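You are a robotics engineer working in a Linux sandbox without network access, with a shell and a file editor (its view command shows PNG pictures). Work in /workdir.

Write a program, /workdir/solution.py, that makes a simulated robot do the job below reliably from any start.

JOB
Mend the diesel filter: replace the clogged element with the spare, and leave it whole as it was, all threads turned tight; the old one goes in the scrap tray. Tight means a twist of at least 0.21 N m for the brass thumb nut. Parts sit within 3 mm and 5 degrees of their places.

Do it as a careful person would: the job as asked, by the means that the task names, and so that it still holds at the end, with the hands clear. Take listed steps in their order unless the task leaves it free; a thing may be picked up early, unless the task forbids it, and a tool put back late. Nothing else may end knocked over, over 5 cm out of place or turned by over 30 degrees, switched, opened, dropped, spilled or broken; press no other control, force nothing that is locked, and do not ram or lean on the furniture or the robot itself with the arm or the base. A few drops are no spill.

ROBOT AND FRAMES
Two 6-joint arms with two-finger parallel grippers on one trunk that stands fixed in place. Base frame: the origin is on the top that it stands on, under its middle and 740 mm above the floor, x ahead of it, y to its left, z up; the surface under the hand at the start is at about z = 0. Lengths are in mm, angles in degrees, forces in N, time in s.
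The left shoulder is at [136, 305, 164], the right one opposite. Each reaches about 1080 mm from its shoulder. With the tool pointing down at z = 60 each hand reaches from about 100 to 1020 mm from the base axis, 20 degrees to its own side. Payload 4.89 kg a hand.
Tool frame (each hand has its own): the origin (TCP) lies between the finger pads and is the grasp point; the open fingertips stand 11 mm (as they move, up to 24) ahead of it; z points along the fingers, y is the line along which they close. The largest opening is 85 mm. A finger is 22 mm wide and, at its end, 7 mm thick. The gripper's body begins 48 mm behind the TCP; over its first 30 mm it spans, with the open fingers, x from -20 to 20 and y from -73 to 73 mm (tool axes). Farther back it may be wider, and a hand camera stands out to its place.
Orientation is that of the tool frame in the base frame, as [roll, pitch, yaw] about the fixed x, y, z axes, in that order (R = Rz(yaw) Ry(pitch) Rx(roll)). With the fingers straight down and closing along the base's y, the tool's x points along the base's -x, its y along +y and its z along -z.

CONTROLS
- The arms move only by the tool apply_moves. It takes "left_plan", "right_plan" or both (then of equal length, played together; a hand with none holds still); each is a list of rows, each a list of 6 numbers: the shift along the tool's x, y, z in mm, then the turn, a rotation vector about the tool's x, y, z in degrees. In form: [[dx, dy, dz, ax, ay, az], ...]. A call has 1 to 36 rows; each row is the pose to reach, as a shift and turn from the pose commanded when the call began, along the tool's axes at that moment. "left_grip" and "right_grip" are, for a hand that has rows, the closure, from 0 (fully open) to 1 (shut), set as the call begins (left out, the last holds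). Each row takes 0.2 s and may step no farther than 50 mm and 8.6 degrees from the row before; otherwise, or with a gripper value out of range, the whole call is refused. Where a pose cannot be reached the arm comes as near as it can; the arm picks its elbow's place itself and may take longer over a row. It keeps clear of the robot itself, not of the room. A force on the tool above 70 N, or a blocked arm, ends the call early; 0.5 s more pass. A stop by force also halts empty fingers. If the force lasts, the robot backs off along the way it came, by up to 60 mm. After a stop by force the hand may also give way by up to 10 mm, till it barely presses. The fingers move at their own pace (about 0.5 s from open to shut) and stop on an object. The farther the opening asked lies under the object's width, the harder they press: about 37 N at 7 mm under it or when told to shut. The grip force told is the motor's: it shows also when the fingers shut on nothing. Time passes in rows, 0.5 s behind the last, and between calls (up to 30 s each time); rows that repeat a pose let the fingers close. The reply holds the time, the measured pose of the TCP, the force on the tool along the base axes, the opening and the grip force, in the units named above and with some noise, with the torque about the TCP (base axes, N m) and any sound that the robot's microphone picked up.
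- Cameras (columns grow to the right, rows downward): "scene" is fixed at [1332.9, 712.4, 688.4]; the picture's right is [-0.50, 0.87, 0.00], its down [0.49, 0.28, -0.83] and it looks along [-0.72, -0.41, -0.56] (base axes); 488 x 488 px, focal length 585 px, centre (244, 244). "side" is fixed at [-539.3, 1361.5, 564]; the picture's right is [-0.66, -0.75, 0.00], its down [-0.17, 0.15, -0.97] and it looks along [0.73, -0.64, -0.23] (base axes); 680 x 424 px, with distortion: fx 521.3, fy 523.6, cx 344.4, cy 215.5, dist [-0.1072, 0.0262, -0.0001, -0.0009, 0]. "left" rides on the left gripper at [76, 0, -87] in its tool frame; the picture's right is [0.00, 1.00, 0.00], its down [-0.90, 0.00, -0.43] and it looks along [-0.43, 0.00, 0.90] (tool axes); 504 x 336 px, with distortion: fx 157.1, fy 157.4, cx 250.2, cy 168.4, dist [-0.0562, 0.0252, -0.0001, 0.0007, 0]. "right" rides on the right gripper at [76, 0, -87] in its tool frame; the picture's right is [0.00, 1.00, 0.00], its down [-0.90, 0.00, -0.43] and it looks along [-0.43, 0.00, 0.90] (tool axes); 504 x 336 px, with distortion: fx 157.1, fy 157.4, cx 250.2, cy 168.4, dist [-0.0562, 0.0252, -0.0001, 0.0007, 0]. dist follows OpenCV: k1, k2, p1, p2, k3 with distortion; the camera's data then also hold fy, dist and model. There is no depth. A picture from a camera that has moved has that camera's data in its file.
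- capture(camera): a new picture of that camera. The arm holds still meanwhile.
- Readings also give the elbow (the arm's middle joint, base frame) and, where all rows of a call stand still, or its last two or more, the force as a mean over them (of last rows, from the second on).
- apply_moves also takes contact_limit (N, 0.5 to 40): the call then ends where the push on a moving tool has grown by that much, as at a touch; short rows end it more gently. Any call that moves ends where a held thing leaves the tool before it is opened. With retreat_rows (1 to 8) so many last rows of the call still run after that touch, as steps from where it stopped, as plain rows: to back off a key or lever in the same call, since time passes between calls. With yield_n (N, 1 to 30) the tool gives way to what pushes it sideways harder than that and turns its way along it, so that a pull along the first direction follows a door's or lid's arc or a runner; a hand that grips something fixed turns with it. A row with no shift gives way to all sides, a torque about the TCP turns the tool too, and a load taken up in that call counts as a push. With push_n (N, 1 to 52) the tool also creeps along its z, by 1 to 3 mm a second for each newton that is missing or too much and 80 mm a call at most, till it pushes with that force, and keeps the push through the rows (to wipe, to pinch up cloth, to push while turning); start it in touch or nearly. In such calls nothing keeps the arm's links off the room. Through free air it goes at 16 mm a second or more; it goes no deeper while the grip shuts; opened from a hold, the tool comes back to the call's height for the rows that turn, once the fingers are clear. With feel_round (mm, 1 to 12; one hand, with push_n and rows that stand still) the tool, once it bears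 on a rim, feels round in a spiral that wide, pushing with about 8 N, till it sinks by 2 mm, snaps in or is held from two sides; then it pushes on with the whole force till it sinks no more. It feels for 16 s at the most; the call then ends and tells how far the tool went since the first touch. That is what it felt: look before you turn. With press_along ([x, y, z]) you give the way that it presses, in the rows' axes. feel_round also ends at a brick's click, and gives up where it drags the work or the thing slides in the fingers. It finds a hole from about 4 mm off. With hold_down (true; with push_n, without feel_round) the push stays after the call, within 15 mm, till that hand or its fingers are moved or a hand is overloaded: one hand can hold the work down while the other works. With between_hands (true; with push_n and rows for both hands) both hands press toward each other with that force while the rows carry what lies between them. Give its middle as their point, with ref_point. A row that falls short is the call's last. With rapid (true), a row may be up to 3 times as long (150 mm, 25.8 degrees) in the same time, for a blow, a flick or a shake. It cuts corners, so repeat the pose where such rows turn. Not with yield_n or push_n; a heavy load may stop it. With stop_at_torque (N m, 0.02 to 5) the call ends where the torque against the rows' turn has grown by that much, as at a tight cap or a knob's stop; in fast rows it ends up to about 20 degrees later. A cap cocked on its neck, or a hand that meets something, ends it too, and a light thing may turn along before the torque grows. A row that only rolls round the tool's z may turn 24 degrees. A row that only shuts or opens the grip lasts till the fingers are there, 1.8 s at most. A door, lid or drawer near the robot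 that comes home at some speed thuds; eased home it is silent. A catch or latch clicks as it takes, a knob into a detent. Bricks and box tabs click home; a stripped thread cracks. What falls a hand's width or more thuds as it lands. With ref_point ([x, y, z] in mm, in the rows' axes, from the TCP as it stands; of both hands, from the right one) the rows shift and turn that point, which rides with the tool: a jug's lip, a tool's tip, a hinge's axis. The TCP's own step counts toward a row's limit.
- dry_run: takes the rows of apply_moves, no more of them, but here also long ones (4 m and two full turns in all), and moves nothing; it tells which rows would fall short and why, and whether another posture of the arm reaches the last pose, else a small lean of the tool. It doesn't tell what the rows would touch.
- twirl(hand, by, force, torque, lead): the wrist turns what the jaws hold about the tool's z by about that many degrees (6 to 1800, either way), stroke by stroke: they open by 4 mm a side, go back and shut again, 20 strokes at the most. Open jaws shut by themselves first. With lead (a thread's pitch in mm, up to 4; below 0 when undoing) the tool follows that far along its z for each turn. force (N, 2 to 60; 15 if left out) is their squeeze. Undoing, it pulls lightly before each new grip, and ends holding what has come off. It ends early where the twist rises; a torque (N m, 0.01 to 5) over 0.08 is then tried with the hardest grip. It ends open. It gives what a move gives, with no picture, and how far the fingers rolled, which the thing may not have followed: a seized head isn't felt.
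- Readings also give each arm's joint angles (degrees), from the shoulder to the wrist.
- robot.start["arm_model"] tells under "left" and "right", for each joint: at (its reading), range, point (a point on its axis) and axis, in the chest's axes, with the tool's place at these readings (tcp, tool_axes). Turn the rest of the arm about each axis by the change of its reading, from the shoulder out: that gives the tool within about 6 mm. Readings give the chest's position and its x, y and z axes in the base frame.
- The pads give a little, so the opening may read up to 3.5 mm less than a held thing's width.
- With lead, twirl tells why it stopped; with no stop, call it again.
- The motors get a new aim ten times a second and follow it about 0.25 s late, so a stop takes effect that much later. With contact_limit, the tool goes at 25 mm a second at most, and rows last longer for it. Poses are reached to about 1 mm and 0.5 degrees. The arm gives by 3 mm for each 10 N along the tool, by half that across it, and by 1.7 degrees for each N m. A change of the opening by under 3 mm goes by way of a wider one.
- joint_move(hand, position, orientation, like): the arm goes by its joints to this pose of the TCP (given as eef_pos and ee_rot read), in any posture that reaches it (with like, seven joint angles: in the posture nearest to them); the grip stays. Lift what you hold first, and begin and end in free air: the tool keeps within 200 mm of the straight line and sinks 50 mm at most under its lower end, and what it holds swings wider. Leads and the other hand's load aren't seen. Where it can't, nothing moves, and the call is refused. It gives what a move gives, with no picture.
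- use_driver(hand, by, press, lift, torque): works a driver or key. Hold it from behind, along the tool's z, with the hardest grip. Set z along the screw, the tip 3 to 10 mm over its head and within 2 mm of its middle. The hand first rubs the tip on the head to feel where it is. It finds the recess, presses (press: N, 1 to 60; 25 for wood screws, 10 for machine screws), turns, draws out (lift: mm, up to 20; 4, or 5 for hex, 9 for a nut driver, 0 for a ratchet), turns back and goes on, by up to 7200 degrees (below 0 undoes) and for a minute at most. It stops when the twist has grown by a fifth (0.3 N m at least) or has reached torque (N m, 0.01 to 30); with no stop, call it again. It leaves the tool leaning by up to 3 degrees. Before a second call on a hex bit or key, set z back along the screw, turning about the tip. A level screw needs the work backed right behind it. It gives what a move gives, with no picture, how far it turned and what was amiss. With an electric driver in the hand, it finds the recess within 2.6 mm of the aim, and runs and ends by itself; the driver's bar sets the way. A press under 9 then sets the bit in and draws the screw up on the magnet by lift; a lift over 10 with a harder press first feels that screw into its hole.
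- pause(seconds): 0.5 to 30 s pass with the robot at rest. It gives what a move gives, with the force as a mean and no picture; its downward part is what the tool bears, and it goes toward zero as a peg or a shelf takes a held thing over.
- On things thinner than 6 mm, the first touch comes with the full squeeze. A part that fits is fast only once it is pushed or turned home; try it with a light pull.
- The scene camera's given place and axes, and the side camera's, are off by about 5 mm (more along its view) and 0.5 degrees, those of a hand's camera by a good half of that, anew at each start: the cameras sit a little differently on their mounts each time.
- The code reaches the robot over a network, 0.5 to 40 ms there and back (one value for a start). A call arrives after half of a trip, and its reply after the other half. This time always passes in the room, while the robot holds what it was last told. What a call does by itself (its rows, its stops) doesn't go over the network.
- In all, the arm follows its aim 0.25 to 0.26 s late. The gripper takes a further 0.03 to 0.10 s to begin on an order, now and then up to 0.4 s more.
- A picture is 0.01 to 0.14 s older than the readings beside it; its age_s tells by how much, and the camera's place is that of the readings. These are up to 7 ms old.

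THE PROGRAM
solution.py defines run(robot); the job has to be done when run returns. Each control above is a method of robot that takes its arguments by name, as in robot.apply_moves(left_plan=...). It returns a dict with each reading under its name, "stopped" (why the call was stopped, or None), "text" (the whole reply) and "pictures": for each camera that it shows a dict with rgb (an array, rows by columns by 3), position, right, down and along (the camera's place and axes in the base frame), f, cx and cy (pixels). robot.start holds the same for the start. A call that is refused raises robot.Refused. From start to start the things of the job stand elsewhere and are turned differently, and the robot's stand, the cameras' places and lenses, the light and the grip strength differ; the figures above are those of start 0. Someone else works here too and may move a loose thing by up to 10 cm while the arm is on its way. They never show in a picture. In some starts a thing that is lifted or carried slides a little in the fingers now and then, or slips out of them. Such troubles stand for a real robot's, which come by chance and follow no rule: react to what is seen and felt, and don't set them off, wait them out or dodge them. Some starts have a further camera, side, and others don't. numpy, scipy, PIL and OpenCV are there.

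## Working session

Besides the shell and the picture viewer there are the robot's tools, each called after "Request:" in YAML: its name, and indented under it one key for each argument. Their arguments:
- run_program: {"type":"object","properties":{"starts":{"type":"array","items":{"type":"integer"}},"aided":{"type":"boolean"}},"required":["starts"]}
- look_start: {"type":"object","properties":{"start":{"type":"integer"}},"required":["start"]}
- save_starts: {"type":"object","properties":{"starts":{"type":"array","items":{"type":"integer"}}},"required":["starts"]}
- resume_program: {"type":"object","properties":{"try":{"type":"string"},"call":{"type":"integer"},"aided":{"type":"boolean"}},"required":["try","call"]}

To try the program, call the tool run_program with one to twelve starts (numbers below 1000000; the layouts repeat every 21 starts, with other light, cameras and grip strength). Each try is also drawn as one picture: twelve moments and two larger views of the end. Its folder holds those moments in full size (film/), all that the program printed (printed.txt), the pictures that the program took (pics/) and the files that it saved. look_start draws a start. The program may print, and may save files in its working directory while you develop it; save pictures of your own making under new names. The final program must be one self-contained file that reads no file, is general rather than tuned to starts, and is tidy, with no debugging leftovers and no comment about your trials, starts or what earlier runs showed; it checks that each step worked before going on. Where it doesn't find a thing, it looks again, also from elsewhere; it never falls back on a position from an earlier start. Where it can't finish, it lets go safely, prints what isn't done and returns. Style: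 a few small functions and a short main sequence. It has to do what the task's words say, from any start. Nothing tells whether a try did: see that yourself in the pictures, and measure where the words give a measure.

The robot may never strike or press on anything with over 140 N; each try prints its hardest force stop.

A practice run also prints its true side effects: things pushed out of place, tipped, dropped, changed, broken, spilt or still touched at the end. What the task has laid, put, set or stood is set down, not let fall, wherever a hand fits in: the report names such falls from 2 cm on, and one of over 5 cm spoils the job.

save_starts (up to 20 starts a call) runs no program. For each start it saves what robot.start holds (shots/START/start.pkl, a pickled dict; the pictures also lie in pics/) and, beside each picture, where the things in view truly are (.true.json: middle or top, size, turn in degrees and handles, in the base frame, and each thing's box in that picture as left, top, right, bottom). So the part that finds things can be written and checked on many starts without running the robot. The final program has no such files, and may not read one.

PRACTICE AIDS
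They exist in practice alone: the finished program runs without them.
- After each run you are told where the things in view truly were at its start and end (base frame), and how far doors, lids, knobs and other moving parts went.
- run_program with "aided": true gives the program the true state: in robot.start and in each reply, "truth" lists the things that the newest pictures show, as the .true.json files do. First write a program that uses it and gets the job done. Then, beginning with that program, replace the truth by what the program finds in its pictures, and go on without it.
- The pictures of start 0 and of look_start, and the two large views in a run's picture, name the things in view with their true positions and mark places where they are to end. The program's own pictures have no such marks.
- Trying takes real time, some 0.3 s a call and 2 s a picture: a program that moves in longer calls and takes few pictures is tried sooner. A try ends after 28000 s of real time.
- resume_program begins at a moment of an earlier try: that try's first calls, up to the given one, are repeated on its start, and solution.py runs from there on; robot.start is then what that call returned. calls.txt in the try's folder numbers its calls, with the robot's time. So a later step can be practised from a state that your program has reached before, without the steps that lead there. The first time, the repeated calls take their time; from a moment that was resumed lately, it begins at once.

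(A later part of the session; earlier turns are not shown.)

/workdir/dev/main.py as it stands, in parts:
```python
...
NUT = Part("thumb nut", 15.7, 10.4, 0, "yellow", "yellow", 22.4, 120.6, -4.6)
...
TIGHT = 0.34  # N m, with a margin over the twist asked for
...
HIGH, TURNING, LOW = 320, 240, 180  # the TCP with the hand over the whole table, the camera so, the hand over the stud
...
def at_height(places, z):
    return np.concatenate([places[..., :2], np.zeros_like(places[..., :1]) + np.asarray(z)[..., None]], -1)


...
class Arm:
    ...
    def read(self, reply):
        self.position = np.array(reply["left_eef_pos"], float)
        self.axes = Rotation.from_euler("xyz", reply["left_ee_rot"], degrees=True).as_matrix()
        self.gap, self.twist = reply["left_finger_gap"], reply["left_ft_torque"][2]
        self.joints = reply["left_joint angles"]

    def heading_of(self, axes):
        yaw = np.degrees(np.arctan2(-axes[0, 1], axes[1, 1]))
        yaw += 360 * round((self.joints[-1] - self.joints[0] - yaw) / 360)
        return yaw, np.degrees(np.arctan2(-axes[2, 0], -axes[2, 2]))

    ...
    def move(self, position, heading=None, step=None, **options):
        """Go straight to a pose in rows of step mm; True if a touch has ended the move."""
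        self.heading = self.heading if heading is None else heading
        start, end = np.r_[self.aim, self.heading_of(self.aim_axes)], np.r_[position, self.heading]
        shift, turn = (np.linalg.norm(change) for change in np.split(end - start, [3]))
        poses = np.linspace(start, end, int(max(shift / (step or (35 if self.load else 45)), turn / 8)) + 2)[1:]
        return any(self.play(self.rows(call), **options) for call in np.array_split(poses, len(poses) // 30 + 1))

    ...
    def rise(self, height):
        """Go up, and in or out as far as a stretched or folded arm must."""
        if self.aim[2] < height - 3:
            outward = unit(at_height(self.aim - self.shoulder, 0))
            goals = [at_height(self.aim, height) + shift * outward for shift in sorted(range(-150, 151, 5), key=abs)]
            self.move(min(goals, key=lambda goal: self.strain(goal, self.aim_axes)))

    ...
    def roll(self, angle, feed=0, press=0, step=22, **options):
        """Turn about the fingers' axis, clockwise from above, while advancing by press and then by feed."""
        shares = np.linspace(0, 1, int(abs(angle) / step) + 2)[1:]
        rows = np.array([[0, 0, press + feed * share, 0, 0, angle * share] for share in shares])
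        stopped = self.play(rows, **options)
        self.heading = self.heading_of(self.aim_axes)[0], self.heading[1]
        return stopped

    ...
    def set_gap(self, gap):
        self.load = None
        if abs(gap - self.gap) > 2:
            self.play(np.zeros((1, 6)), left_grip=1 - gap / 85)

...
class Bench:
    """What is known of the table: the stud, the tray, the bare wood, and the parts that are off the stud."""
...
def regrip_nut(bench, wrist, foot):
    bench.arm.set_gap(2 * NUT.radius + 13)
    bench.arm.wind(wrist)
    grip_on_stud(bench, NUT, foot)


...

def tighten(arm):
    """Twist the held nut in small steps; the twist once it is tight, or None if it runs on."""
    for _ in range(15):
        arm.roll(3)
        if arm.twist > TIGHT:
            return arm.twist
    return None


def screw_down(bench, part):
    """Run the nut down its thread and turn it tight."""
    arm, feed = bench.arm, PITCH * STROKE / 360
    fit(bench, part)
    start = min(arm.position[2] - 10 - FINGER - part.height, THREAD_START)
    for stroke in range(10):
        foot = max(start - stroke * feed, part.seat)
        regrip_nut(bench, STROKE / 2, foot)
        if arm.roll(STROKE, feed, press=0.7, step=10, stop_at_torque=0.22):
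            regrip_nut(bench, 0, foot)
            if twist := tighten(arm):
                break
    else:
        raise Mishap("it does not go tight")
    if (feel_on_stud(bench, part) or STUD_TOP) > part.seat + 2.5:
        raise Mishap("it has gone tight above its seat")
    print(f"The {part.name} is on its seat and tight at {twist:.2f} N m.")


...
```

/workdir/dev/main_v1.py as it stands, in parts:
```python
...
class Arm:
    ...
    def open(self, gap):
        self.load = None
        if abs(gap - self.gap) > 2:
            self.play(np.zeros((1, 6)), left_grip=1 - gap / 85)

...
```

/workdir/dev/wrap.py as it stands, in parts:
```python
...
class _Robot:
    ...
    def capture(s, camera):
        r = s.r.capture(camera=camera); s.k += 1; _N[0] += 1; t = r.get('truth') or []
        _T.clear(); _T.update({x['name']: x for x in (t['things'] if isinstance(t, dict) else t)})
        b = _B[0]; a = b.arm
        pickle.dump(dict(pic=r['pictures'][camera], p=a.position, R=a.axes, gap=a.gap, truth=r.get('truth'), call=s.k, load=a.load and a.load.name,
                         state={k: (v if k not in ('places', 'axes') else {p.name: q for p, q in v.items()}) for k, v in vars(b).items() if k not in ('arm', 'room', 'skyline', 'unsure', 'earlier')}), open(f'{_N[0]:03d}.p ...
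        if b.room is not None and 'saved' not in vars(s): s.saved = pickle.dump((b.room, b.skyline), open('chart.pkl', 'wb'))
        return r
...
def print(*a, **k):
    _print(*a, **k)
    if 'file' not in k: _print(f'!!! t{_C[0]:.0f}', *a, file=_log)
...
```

```bash
cd /workdir && cat > dev/e11.py <<'E'

def run(robot):
    if 'arm_model' not in robot.start:
        robot.start.update({'arm_model': {'left': {'point': [[60, 420, 0]]}}, 'chest position': [0, 0, 164]})
    b = Bench(robot); a = b.arm; b.stud = np.array([830., 320.])
    def nut():
        t = robot.capture(camera='left').get('truth') or []
        t = t['things'] if isinstance(t, dict) else t
        return [{k: v for k, v in x.items() if k in ('centre', 'turn', 'turned', 'yaw')} or x for x in t if 'nut' in x['name']]
    a.move(at_height(b.stud, LOW), (0, 0))
    print('before', nut())
    regrip_nut(b, 0, NUT.seat)
    print('gripped', a.twist, nut())
    for i in range(16):
        a.roll(1)
        tw = robot.pause(seconds=1)['left_ft_torque'][2]
        print(i + 1, 'hand', round(a.heading_of(a.axes)[0], 1), 'twist', tw, nut())
        if tw > 0.5: break
    a.set_gap(50); a.rise(HIGH)
E
cat dev/main.py dev/e11.py > solution.py
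```

```text
(no output)
```

Request:
resume_program:
  try: "040_start2031"
  call: 494
  aided: true

```text
start 2031: the program ran to its end; ended at 744 s after 59 calls; force stops 0; side effects: none; picture: runs/041_start2031/film.png
truly, at the start (base frame, mm): spare middle [859.0, 431.0, 32.0], turned -94.0 degrees; filter cover middle [830.0, 320.0, 76.0], turned -180.0 degrees; brass thumb nut middle [830.0, 320.0, 124.0], turned -180.0 degrees; scrap tray top [686.0, 367.0, 4.0], turned 8.0 degrees; model boat leaflet middle [469.0, -20.0, 133.0], turned -90.0 degrees; cabin roof middle [322.0, -20.0, 21.0], turned -90.0 degrees; model hull middle [205.0, -20.0, 26.0], turned -90.0 degrees; blue cabin middle [290.0, 390.0, 17.0], turned -90.0 degrees; scrap tray middle [686.0, 367.0, 15.0], turned -172.0 degrees; red cabin middle [290.0, 280.0, 21.0], turned -90.0 degrees
truly, at the end (base frame, mm): spare middle [831.0, 320.0, 67.0], turned -95.0 degrees; filter cover middle [830.0, 320.0, 76.0], turned -150.0 degrees; brass thumb nut middle [830.0, 320.0, 123.0], turned 74.0 degrees; clogged element middle [684.0, 372.0, 36.0], turned -180.0 degrees; scrap tray top [686.0, 367.0, 4.0], turned 8.0 degrees; diesel filter leaflet middle [810.0, 134.0, 133.0], turned -178.0 degrees; model boat leaflet middle [469.0, -20.0, 133.0], turned -90.0 degrees; scrap tray middle [686.0, 367.0, 15.0], turned -172.0 degrees; cabin roof middle [322.0, -20.0, 21.0], turned -90.0 degrees; model hull middle [205.0, -20.0, 26.0], turned -90.0 degrees; red cabin middle [290.0, 280.0, 21.0], turned -90.0 degrees
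before [{'centre': [830.0, 320.0, 123.0], 'yaw': 82.0}, {'centre': [1270.0, 260.0, 196.0], 'yaw': 180.0}]
gripped -0.01 [{'centre': [830.0, 320.0, 123.0], 'yaw': 82.0}, {'centre': [1270.0, 260.0, 196.0], 'yaw': 180.0}]
1 hand 2.4 twist 0.17 [{'centre': [830.0, 320.0, 123.0], 'yaw': 81.0}, {'centre': [1270.0, 260.0, 196.0], 'yaw': 180.0}]
2 hand 1.6 twist 0.14 [{'centre': [830.0, 320.0, 123.0], 'yaw': 80.0}, {'centre': [1270.0, 260.0, 196.0], 'yaw': 180.0}]
3 hand 0.5 twist 0.25 [{'centre': [830.0, 320.0, 123.0], 'yaw': 79.0}, {'centre': [1270.0, 260.0, 196.0], 'yaw': 180.0}]
4 hand -0.6 twist 0.12 [{'centre': [830.0, 320.0, 123.0], 'yaw': 78.0}, {'centre': [1270.0, 260.0, 196.0], 'yaw': 180.0}]
5 hand -1.3 twist 0.31 [{'centre': [830.0, 320.0, 123.0], 'yaw': 78.0}, {'centre': [1270.0, 260.0, 196.0], 'yaw': 180.0}]
6 hand -2.4 twist 0.22 [{'centre': [830.0, 320.0, 123.0], 'yaw': 77.0}, {'centre': [1270.0, 260.0, 196.0], 'yaw': 180.0}]
7 hand -3.5 twist 0.21 [{'centre': [830.0, 320.0, 123.0], 'yaw': 76.0}, {'centre': [1270.0, 260.0, 196.0], 'yaw': 180.0}]
8 hand -4.6 twist 0.15 [{'centre': [830.0, 320.0, 123.0], 'yaw': 76.0}, {'centre': [1270.0, 260.0, 196.0], 'yaw': 180.0}]
9 hand -5.4 twist 0.18 [{'centre': [830.0, 320.0, 123.0], 'yaw': 75.0}, {'centre': [1270.0, 260.0, 196.0], 'yaw': 180.0}]
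10 hand -6.5 twist 0.19 [{'centre': [830.0, 320.0, 123.0], 'yaw': 75.0}, {'centre': [1270.0, 260.0, 196.0], 'yaw': 180.0}]
11 hand -7.4 twist 0.13 [{'centre': [830.0, 320.0, 123.0], 'yaw': 75.0}, {'centre': [1270.0, 260.0, 196.0], 'yaw': 180.0}]
12 hand -8.5 twist 0.14 [{'centre': [830.0, 320.0, 123.0], 'yaw': 75.0}, {'centre': [1270.0, 260.0, 196.0], 'yaw': 180.0}]
13 hand -9.4 twist 0.2 [{'centre': [830.0, 320.0, 123.0], 'yaw': 74.0}, {'centre': [1270.0, 260.0, 196.0], 'yaw': 180.0}]
14 hand -10.3 twist 0.16 [{'centre': [830.0, 320.0, 123.0], 'yaw': 74.0}, {'centre': [1270.0, 260.0, 196.0], 'yaw': 180.0}]
15 hand -11.4 twist 0.28 [{'centre': [830.0, 320.0, 123.0], 'yaw': 74.0}, {'centre': [1270.0, 260.0, 196.0], 'yaw': 180.0}]
16 hand -12.8 twist 0.12 [{'centre': [830.0, 320.0, 123.0], 'yaw': 74.0}, {'centre': [1270.0, 260.0, 196.0], 'yaw': 180.0}]
```

```bash
cd /workdir && for f in $(grep -l "stop_at_torque" runs/*/log.txt); do echo -n "$(echo $f | cut -d/ -f2): "; awk '/stop_at_torque/{s=""} /0.0 0.0 3.0\]|stop_at_torque/{for(i=1;i<=NF;i++) if($i=="Tz") s=s" "$(i+1)} END{print s}' $f; done | tail -42
```

```text
013_start2:  -0.12 0.22 0.34 0.36
014_start11:  -0.17 0.32 0.33 0.44
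014_start12:  -0.27 0.34 0.45
014_start16:  -0.12 0.2 0.21 0.23 0.15 0.09 0.1 0.23 0.3 0.37
014_start5:  -0.3 0.39
014_start6:  -0.16 0.28 0.3 0.32 0.3 0.31 0.18 0.11 0.08 0.08 0.24 0.38
014_start9:  -0.31 0.26 0.46
017_start0:  -0.14 0.42
017_start1:  -0.07 0.31 0.46
017_start14:  -0.18 0.31 0.46
017_start18:  -0.08 0.29 0.4
017_start3:  0.0 0.21 0.43
017_start5:  -0.18 0.24 0.33 0.4
017_start7:  -0.12 0.3 0.38
017_start9:  -0.02 0.16 0.3 0.39
021_start64:  -0.14 0.38
021_start68:  -0.1 0.34 0.4
021_start77:  -0.16 0.14 0.24 0.19 0.36
021_start80:  -0.07 0.2 0.41
032_start135:  -0.22 0.05 0.11 0.21 0.31 0.37
035_start1013:  -0.16 0.24 0.23 0.23 0.18 0.12 0.1 0.28 0.32 0.37
035_start1016:  -0.04 0.31 0.42
```

```bash
cd /workdir && f=$(grep -l "stop_at_torque" runs/*/log.txt | tail -1); echo $f; grep -n "stop_at_torque" $f | tail -1 | cut -d: -f1 | { read n; sed -n "$((n-4)),$((n+14))p" $f | cut -c1-210; }; grep -E "\-320.0\]" $f | head -3 | cut -c1-200; ls runs | grep -E "^00"; cat dev/e2.py dev/e3.py
```

```text
runs/035_start1016/log.txt
      c332 t487.9 n33 [0.0 0.0 1.8 0.0 0.0 320.0] {'stop_at_torque': 0.22} at [829.3 319.6 143.8] F[3.2 3.0 2.6] Tz 0.05 gap 31.0/35.6  
      c333 t489.3 n1 [0.0 0.0 0.0 0.0 0.0 0.0] {'left_grip': 0.4776470588235294} at [829.3 319.6 143.7] F[1.0 -0.2 -0.3] Tz 0.0 gap 44.3/0.0  
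      c334 t492.8 n15 [0.0 0.0 0.0 0.0 0.0 -320.3]  at [830.3 319.4 143.6] F[-0.6 -0.1 0.0] Tz 0.03 gap 44.3/0.0  
      c335 t493.7 n1 [0.0 0.0 0.0 0.0 0.0 0.0] {'left_grip': 0.7835294117647059} at [830.4 319.8 143.9] F[0.9 2.0 1.2] Tz 0.03 gap 31.9/35.5  
      c336 t499.8 n33 [0.0 0.0 1.8 0.0 0.0 320.0] {'stop_at_torque': 0.22} at [830.1 319.7 142.6] F[-0.7 -1.0 0.5] Tz -0.04 gap 31.1/35.6 stopped in row 28 (left hand): the torque grew by the amount asked; the 
      c337 t500.7 n1 [0.0 0.0 0.0 0.0 0.0 0.0] {'left_grip': 0.4776470588235294} at [830.0 319.7 142.5] F[0.2 0.1 -0.8] Tz -0.01 gap 44.4/0.1  
      c338 t502.2 n5 [0.0 0.0 0.0 0.0 0.0 -96.8]  at [829.8 320.2 143.8] F[-0.2 -0.1 -0.3] Tz 0.01 gap 44.7/0.0  
      c339 t503.1 n1 [0.0 0.0 0.0 0.0 0.0 0.0] {'left_grip': 0.7835294117647059} at [829.8 319.9 143.9] F[-1.3 0.5 2.9] Tz 0.02 gap 31.4/35.6  
      c340 t503.8 n1 [0.0 0.0 0.0 0.0 0.0 3.0]  at [829.9 320.0 143.8] F[-0.3 -1.2 2.8] Tz 0.31 gap 30.8/35.7  
      c341 t504.5 n1 [0.0 0.0 0.0 0.0 0.0 3.0]  at [830.0 320.0 143.8] F[0.8 -0.1 2.9] Tz 0.42 gap 31.2/35.8  
      c342 t505.4 n1 [0.0 0.0 0.0 0.0 0.0 0.0] {'left_grip': 0.371764705882353} at [830.1 320.0 142.7] F[0.6 -0.4 0.1] Tz 0.0 gap 53.4/0.0  
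      c343 t506.2 n1 [-0.1 0.1 -37.4 0.1 0.1 -0.0]  at [828.7 321.6 179.8] F[1.2 -0.1 -0.5] Tz -0.02 gap 53.4/0.0  
      c344 t506.9 n1 [0.1 0.2 -0.0 -0.0 0.0 -3.5]  at [829.1 321.2 179.9] F[-0.2 0.4 -0.2] Tz -0.01 gap 53.4/0.1  
      c346 t507.8 n1 [0.0 0.0 0.0 0.0 0.0 0.0] {'left_grip': 0.6941176470588235} at [829.1 321.2 179.9] F[-0.7 0.0 -0.3] Tz -0.01 gap 26.6/0.0  
      c347 t508.5 n1 [-0.6 -0.9 0.0 -0.0 0.0 0.0]  at [830.4 319.6 179.9] F[0.6 -0.8 0.3] Tz 0.02 gap 26.6/0.0  
      c348 t510.7 n7 [0.0 -0.0 30.0 0.0 0.0 -0.0] {'contact_limit': 3} at [830.1 318.2 154.8] F[0.0 0.3 1.0] Tz -0.02 gap 26.6/0.0 stopped in row 7 (left hand): the force on the tool changed by as much as w 
      c349 t511.4 n1 [-0.0 0.0 -10.0 0.1 0.1 0.1]  at [830.5 318.6 164.2] F[0.5 -0.2 0.4] Tz 0.01 gap 26.6/0.0  
 47 t511 feel_on_stud thumb -> 120.40 TRUE [830.0, 320.0, 123.0] tilt 0 rel [0.6 1.3 41.2]
!!! t511 The thumb nut is on its seat and tight at 0.42 N m.
      c41 t57.1 n15 [0.0 0.0 -1.1 0.0 0.0 -320.0]  at [829.7 320.0 144.5] F[0.0 3.8 2.9] Tz -0.01 gap 31.7/35.7  
      c47 t68.0 n15 [0.0 0.0 -1.1 0.0 0.0 -320.0]  at [828.9 320.1 145.8] F[-2.5 1.3 3.0] Tz -0.03 gap 32.1/36.0  
      c55 t80.0 n15 [0.0 0.0 -1.1 0.0 0.0 -320.0]  at [830.3 320.1 146.2] F[5.6 -0.8 2.6] Tz -0.02 gap 31.4/35.6  
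003_start0
004_start0
005_start0
006_start0
007_start0
008_start0
009_start0
def brief(r):
    print('   ',' | '.join(l for l in r['text'].split('\n') if not l.startswith(('right','chest','left_elbow','left_joint','left_eef','left_ee_','left_ft','clock','left_finger','left_grip'))))
def truth(r, *names):
    for t in r.get('truth',{}).get('things',[]) if isinstance(r.get('truth'),dict) else (r.get('truth') or []):
        if any(w in t['name'] for w in names): print('     T',t['name'],t.get('centre'),t['yaw'],t.get('tilt'),t.get('foot_top_z'))
def run(robot):
    h=Hand(robot)
    T={t['name']:t for t in (robot.start['truth']['things'] if isinstance(robot.start['truth'],dict) else robot.start['truth'])}
    h.move([830,320,300],down(0),step=48); h.snap('A'); h.snap('A','scene')
    h.move([830,320,170],step=48); h.snap('B')
    h.roll(-120); h.snap('C')
    h.roll(240); h.snap('D')
    h.roll(-120)
    s=np.array(T['spare']['centre'],float)
    d=np.hypot(s[0]-60,s[1]-420); lean=np.clip((d-850)/4.5,0,35)
    R=down(0,lean)
    h.move([830,320,200]); h.move([s[0],s[1],64]-R[:,2]*110,R); h.show('spare'); h.snap('G')
    h.move([s[0],s[1],64]-R[:,2]*45,R); h.show('spare'); h.snap('H')
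    h.move([s[0],s[1],64]-R[:,2]*110,R)
    h.move([800,340,250],down(0),step=48)
    h.move([640,350,300],step=48); h.snap('E')
    h.move([480,350,300],step=48); h.snap('F')
```

```bash
cd /workdir && cat > dev/e11.py <<'E'

def run(robot):
    if 'arm_model' not in robot.start:
        robot.start.update({'arm_model': {'left': {'point': [[60, 420, 0]]}}, 'chest position': [0, 0, 164]})
    b = Bench(robot); a = b.arm; b.stud = np.array([830., 320.])
    def state():
        r = robot.capture(camera='left'); t = r.get('truth') or []
        t = t['things'] if isinstance(t, dict) else t
        t = {x['name']: x for x in t}
        n, c = t.get('brass thumb nut', {}), t.get('filter cover', {})
        return f"{n.get('yaw')}/{c.get('yaw')}", r['left_ft_torque'][2]
    def sweep(step, count, stop=9):
        out = []
        for i in range(count):
            a.roll(step); tw = a.twist; s, tw2 = state()
            out.append(f"{a.heading_of(a.axes)[0]:.0f}:{s}:{tw:.2f}".replace('.0/', '/').replace('.0:', ':'))
            if abs(tw) > stop: break
        print(step, ' '.join(out))
    a.move(at_height(b.stud, LOW), (0, 0))
    t = robot.capture(camera='left')['truth']; t = t['things'] if isinstance(t, dict) else t
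    print([x for x in t if x['name'] == 'brass thumb nut'])
    regrip_nut(b, 0, NUT.seat)
    sweep(-3, 8); sweep(-10, 11)
    sweep(10, 9); sweep(3, 24, 0.7)
    print(robot.pause(seconds=1)['text'][:900])
    sweep(-3, 10)
    a.set_gap(50); a.rise(HIGH)
E
cat dev/main.py dev/e11.py > solution.py
```

```text
(no output)
```

Request:
resume_program:
  try: "040_start2031"
  call: 494
  aided: true

```text
start 2031: the program crashed; ended at 704 s after 10 calls; force stops 0; side effects: diesel nut is still touched; picture: runs/042_start2031/film.png
truly, at the start (base frame, mm): spare middle [859.0, 431.0, 32.0], turned -94.0 degrees; filter cover middle [830.0, 320.0, 76.0], turned -180.0 degrees; brass thumb nut middle [830.0, 320.0, 124.0], turned -180.0 degrees; scrap tray top [686.0, 367.0, 4.0], turned 8.0 degrees; model boat leaflet middle [469.0, -20.0, 133.0], turned -90.0 degrees; cabin roof middle [322.0, -20.0, 21.0], turned -90.0 degrees; model hull middle [205.0, -20.0, 26.0], turned -90.0 degrees; blue cabin middle [290.0, 390.0, 17.0], turned -90.0 degrees; scrap tray middle [686.0, 367.0, 15.0], turned -172.0 degrees; red cabin middle [290.0, 280.0, 21.0], turned -90.0 degrees
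truly, at the end (base frame, mm): filter cover middle [830.0, 320.0, 76.0], turned -150.0 degrees; brass thumb nut middle [830.0, 320.0, 123.0], turned 82.0 degrees; clogged element middle [684.0, 372.0, 36.0], turned -180.0 degrees; scrap tray top [686.0, 367.0, 4.0], turned 8.0 degrees; diesel filter leaflet middle [810.0, 134.0, 133.0], turned -178.0 degrees; scrap tray middle [686.0, 367.0, 15.0], turned -172.0 degrees; model boat leaflet middle [469.0, -20.0, 133.0], turned -90.0 degrees; cabin roof middle [322.0, -20.0, 21.0], turned -90.0 degrees; model hull middle [205.0, -20.0, 26.0], turned -90.0 degrees; fuse box leaflet middle [820.0, -81.0, 133.0], turned 0.0 degrees; nutcracker middle [1270.0, 260.0, 196.0], turned 180.0 degrees; red cabin middle [290.0, 280.0, 21.0], turned -90.0 degrees
[{'name': 'brass thumb nut', 'centre': [830.0, 320.0, 123.0], 'size': [32.0, 32.0, 15.0], 'yaw': 82.0, 'tilt': 0, 'foot_top_z': [116.0, 131.0]}]
Traceback (most recent call last):
  File "solution.py", line 1147, in run
    sweep(-3, 8); sweep(-10, 11)
    ~~~~~^^^^^^^
  File "solution.py", line 1139, in sweep
    a.roll(step); tw = a.twist; s, tw2 = state()
                                         ~~~~~^^
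  File "solution.py", line 1135, in state
    return f"{n.get('yaw')}/{c.get('yaw')}", r['left_ft_torque'][2]
                                             ~^^^^^^^^^^^^^^^^^^
KeyError: 'left_ft_torque'
```

```bash
cd /workdir && sed -i "s/, r\['left_ft_torque'\]\[2\]$/, 0/" dev/e11.py && cat dev/main.py dev/e11.py > solution.py
```

```text
(no output)
```

Request:
resume_program:
  try: "040_start2031"
  call: 494
  aided: true

```text
start 2031: the program ran to its end; ended at 755 s after 135 calls; force stops 0; side effects: none; picture: runs/043_start2031/film.png
truly, at the start (base frame, mm): spare middle [859.0, 431.0, 32.0], turned -94.0 degrees; filter cover middle [830.0, 320.0, 76.0], turned -180.0 degrees; brass thumb nut middle [830.0, 320.0, 124.0], turned -180.0 degrees; scrap tray top [686.0, 367.0, 4.0], turned 8.0 degrees; model boat leaflet middle [469.0, -20.0, 133.0], turned -90.0 degrees; cabin roof middle [322.0, -20.0, 21.0], turned -90.0 degrees; model hull middle [205.0, -20.0, 26.0], turned -90.0 degrees; blue cabin middle [290.0, 390.0, 17.0], turned -90.0 degrees; scrap tray middle [686.0, 367.0, 15.0], turned -172.0 degrees; red cabin middle [290.0, 280.0, 21.0], turned -90.0 degrees
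truly, at the end (base frame, mm): filter cover middle [830.0, 320.0, 76.0], turned -150.0 degrees; brass thumb nut middle [830.0, 320.0, 123.0], turned 78.0 degrees; clogged element middle [684.0, 372.0, 36.0], turned -180.0 degrees; scrap tray top [686.0, 367.0, 4.0], turned 8.0 degrees; diesel filter leaflet middle [810.0, 134.0, 133.0], turned -178.0 degrees; model boat leaflet middle [469.0, -20.0, 133.0], turned -90.0 degrees; scrap tray middle [686.0, 367.0, 15.0], turned -172.0 degrees; cabin roof middle [322.0, -20.0, 21.0], turned -90.0 degrees; model hull middle [205.0, -20.0, 26.0], turned -90.0 degrees; red cabin middle [290.0, 280.0, 21.0], turned -90.0 degrees
[{'name': 'brass thumb nut', 'centre': [830.0, 320.0, 123.0], 'size': [32.0, 32.0, 15.0], 'yaw': 82.0, 'tilt': 0, 'foot_top_z': [116.0, 131.0]}]
-3 5:82/-150:-0.20 8:84/-150:-0.29 11:87/-150:-0.25 14:90/-150:-0.19 18:93/-150:-0.07 21:96/-150:-0.06 24:99/-150:-0.01 27:102/-150:-0.09
-10 37:112/-150:-0.01 47:122/-150:0.05 57:132/-150:-0.07 67:142/-150:-0.03 77:152/-150:-0.06 87:162/-150:-0.03 97:172/-150:-0.06 107:-178/-150:-0.01 117:-168/-150:-0.04 127:-158/-150:0.01 137:-148/-150:-0.04
10 127:-158/-150:0.02 117:-168/-150:0.02 107:-178/-150:0.02 97:172/-150:0.01 87:162/-150:0.03 77:152/-150:0.02 67:142/-150:0.02 57:132/-150:-0.02 47:122/-150:0.05
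3 44:119/-150:0.05 41:116/-150:0.02 38:113/-150:0.07 35:110/-150:0.05 32:107/-150:0.03 29:104/-150:0.03 26:101/-150:0.11 23:98/-150:0.17 20:95/-150:0.11 17:92/-150:0.16 14:89/-150:0.23 11:87/-150:0.21 8:84/-150:0.23 5:81/-150:0.30 3:79/-150:0.39 -0:77/-150:0.56 -3:75/-150:0.55 -6:75/-150:0.55 -9:74/-150:0.47 -13:74/-150:0.42 -16:74/-150:0.30 -19:74/-150:0.29 -22:74/-150:0.23 -25:74/-150:0.16
clock: 744.8
left_eef_pos: [830.0, 320.0, 142.8]
left_ee_rot: [179.8, 0.1, 154.9]
left_ft_force: [0.1, 3.9, 2.5]
left_mean force: [0.19, 2.8, 2.46]
left_ft_torque: [0.32, -0.08, -0.03]
left_finger_gap: 31.7
left_grip_force: 36.3
left_joint angles: [-2.5, 41.9, 0.0, 62.3, 104.4, 90.2, -27.6]
left_elbow: [344.9, 423.0, 482.1]
right_eef_pos: [386.8, 29.8, 375.8]
right_ee_rot: [180.0, 0.0, 180.0]
right_ft_force: [0.2, 0.0, -0.4]
right_mean force: [0.03, -0.09, -0.11]
right_ft_torque: [0.02, -0.02, 0.01]
right_finger_gap: 85.0
right_grip_force: 0.1
right_joint angles: [40.1, 6.6, 0.0, 78.7, 85.4, 90.0, 40.0]
right_elbow: [95.5, -383.3, 584.4]
chest position: [0.0, 0.2, 164.0]
chest axes: [[1.0, 0.0, 0.0001], [0.0, 1.0, 0.0], [-0.0001, 0.0, 1.0]]
-3 -23:74/-150:-0.41 -20:74/-150:-0.36 -17:75/-150:-0.38 -14:75/-150:-0.29 -11:75/-150:-0.27 -7:75/-150:-0.21 -4:75/-150:-0.06 -2:75/-150:-0.19 1:75/-150:-0.39 4:78/-150:-0.48
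```

```bash
cd /workdir && cat > dev/e11.py <<'E'

def run(robot):
    if 'arm_model' not in robot.start:
        robot.start.update({'arm_model': {'left': {'point': [[60, 420, 0]]}}, 'chest position': [0, 0, 164]})
    b = Bench(robot); a = b.arm; b.stud = np.array([830., 320.])
    def state():
        t = robot.capture(camera='left').get('truth') or []
        t = t['things'] if isinstance(t, dict) else t
        return [x['yaw'] for x in t if x['name'] == 'brass thumb nut']
    skip = ('right', 'chest', 'left_elbow', 'left_joint', 'left_eef', 'left_ee_', 'clock', 'left_ft_force')
    a.move(at_height(b.stud, LOW), (0, 0))
    regrip_nut(b, 0, NUT.seat)
    a.load = None
    for torque in (0.3, 0.5, 0.7, 1.0, 1.5):
        r = robot.twirl(hand='left', by=60, force=60, torque=torque, lead=1.25)
        print(torque, state(), ' | '.join(l for l in r['text'].split('\n') if not l.startswith(skip))[:420])
        a.read(r); a.aim, a.aim_axes = a.position, a.axes; a.heading = a.heading_of(a.axes)
    a.set_gap(50); a.rise(HIGH)
E
cat dev/main.py dev/e11.py > solution.py
for f in runs/*/log.txt; do grep -h -m1 -E "\-320.0\]" $f | sed -E 's/.*gap [0-9.]+\/([0-9]+).*/\1/'; done | sort -n | uniq -c | tr '\n' ';'
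```

```text
      1 0;      3 29;      3 30;      2 31;      6 32;     12 33;      6 34;      8 35;      9 36;      6 37;      9 38;      2 39;     10 40;      6 41;      5 42;      4 43;      2 44;
```

Request:
resume_program:
  try: "040_start2031"
  call: 494
  aided: true

```text
start 2031: the program ran to its end; ended at 770 s after 19 calls; force stops 0; side effects: none; picture: runs/044_start2031/film.png
truly, at the start (base frame, mm): spare middle [859.0, 431.0, 32.0], turned -94.0 degrees; filter cover middle [830.0, 320.0, 76.0], turned -180.0 degrees; brass thumb nut middle [830.0, 320.0, 124.0], turned -180.0 degrees; scrap tray top [686.0, 367.0, 4.0], turned 8.0 degrees; model boat leaflet middle [469.0, -20.0, 133.0], turned -90.0 degrees; cabin roof middle [322.0, -20.0, 21.0], turned -90.0 degrees; model hull middle [205.0, -20.0, 26.0], turned -90.0 degrees; blue cabin middle [290.0, 390.0, 17.0], turned -90.0 degrees; scrap tray middle [686.0, 367.0, 15.0], turned -172.0 degrees; red cabin middle [290.0, 280.0, 21.0], turned -90.0 degrees
truly, at the end (base frame, mm): filter cover middle [830.0, 320.0, 76.0], turned -150.0 degrees; brass thumb nut middle [830.0, 320.0, 123.0], turned 73.0 degrees; clogged element middle [684.0, 372.0, 36.0], turned -180.0 degrees; scrap tray top [686.0, 367.0, 4.0], turned 8.0 degrees; diesel filter leaflet middle [810.0, 134.0, 133.0], turned -178.0 degrees; model boat leaflet middle [469.0, -20.0, 133.0], turned -90.0 degrees; scrap tray middle [686.0, 367.0, 15.0], turned -172.0 degrees; cabin roof middle [322.0, -20.0, 21.0], turned -90.0 degrees; model hull middle [205.0, -20.0, 26.0], turned -90.0 degrees; red cabin middle [290.0, 280.0, 21.0], turned -90.0 degrees
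0.3 [75.0] left_mean force: [-0.11, -0.05, 0.01] | left_ft_torque: [0.01, 0.0, 0.01] | left_finger_gap: 47.0 | left_grip_force: 0.1 | fingers rolled: 1.0 | strokes: 2 | stopped: the twist at the wrist rose to the torque asked for
0.5 [74.0] left_mean force: [-0.02, 0.06, -0.16] | left_ft_torque: [0.01, 0.01, -0.04] | left_finger_gap: 46.6 | left_grip_force: 0.1 | fingers rolled: 29.0 | strokes: 2 | stopped: the twist at the wrist rose to the torque asked for
0.7 [73.0] left_mean force: [0.0, 0.12, -0.08] | left_ft_torque: [0.01, 0.03, 0.02] | left_finger_gap: 47.6 | left_grip_force: 0.0 | fingers rolled: 60.0 | strokes: 1
1.0 [73.0] left_mean force: [-0.02, -0.25, -0.04] | left_ft_torque: [0.01, 0.02, 0.0] | left_finger_gap: 47.2 | left_grip_force: 0.1 | fingers rolled: 60.0 | strokes: 2
1.5 [73.0] left_mean force: [0.1, -0.17, 0.11] | left_ft_torque: [-0.03, 0.02, -0.03] | left_finger_gap: 47.2 | left_grip_force: 0.1 | fingers rolled: 60.0 | strokes: 2
```

```bash
cd /workdir && python3 - <<'E'
s=open('dev/main.py').read()
old=s[s.index('def tighten(arm):'):s.index('def screw_down(')]
new='''def tighten(arm):
    """Twist the held nut in small steps; the twist once two readings in a row show it tight, or None if it runs on."""
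    for _ in range(20):
        before = arm.twist
        arm.roll(3)
        if (twist := min(before, arm.twist)) > TIGHT:
            return twist
    return None


'''
open('dev/main.py','w').write(s.replace(old,new))
E
cp dev/main.py dev/main_v9.py; cp dev/main.py solution.py; diff dev/main_v8.py solution.py; awk 'length>120' solution.py | wc -l; (cd /tmp; python -B -c "import sys; sys.path.insert(0,'/workdir'); import solution; print('imports')")
```

```text
1046,1047c1046,1048
<     """Twist the held nut in small steps; the twist once it is tight, or None if it runs on."""
<     for _ in range(15):
---
>     """Twist the held nut in small steps; the twist once two readings in a row show it tight, or None if it runs on."""
>     for _ in range(20):
>         before = arm.twist
1049,1050c1050,1051
<         if arm.twist > TIGHT:
<             return arm.twist
---
>         if (twist := min(before, arm.twist)) > TIGHT:
>             return twist
0
imports
```

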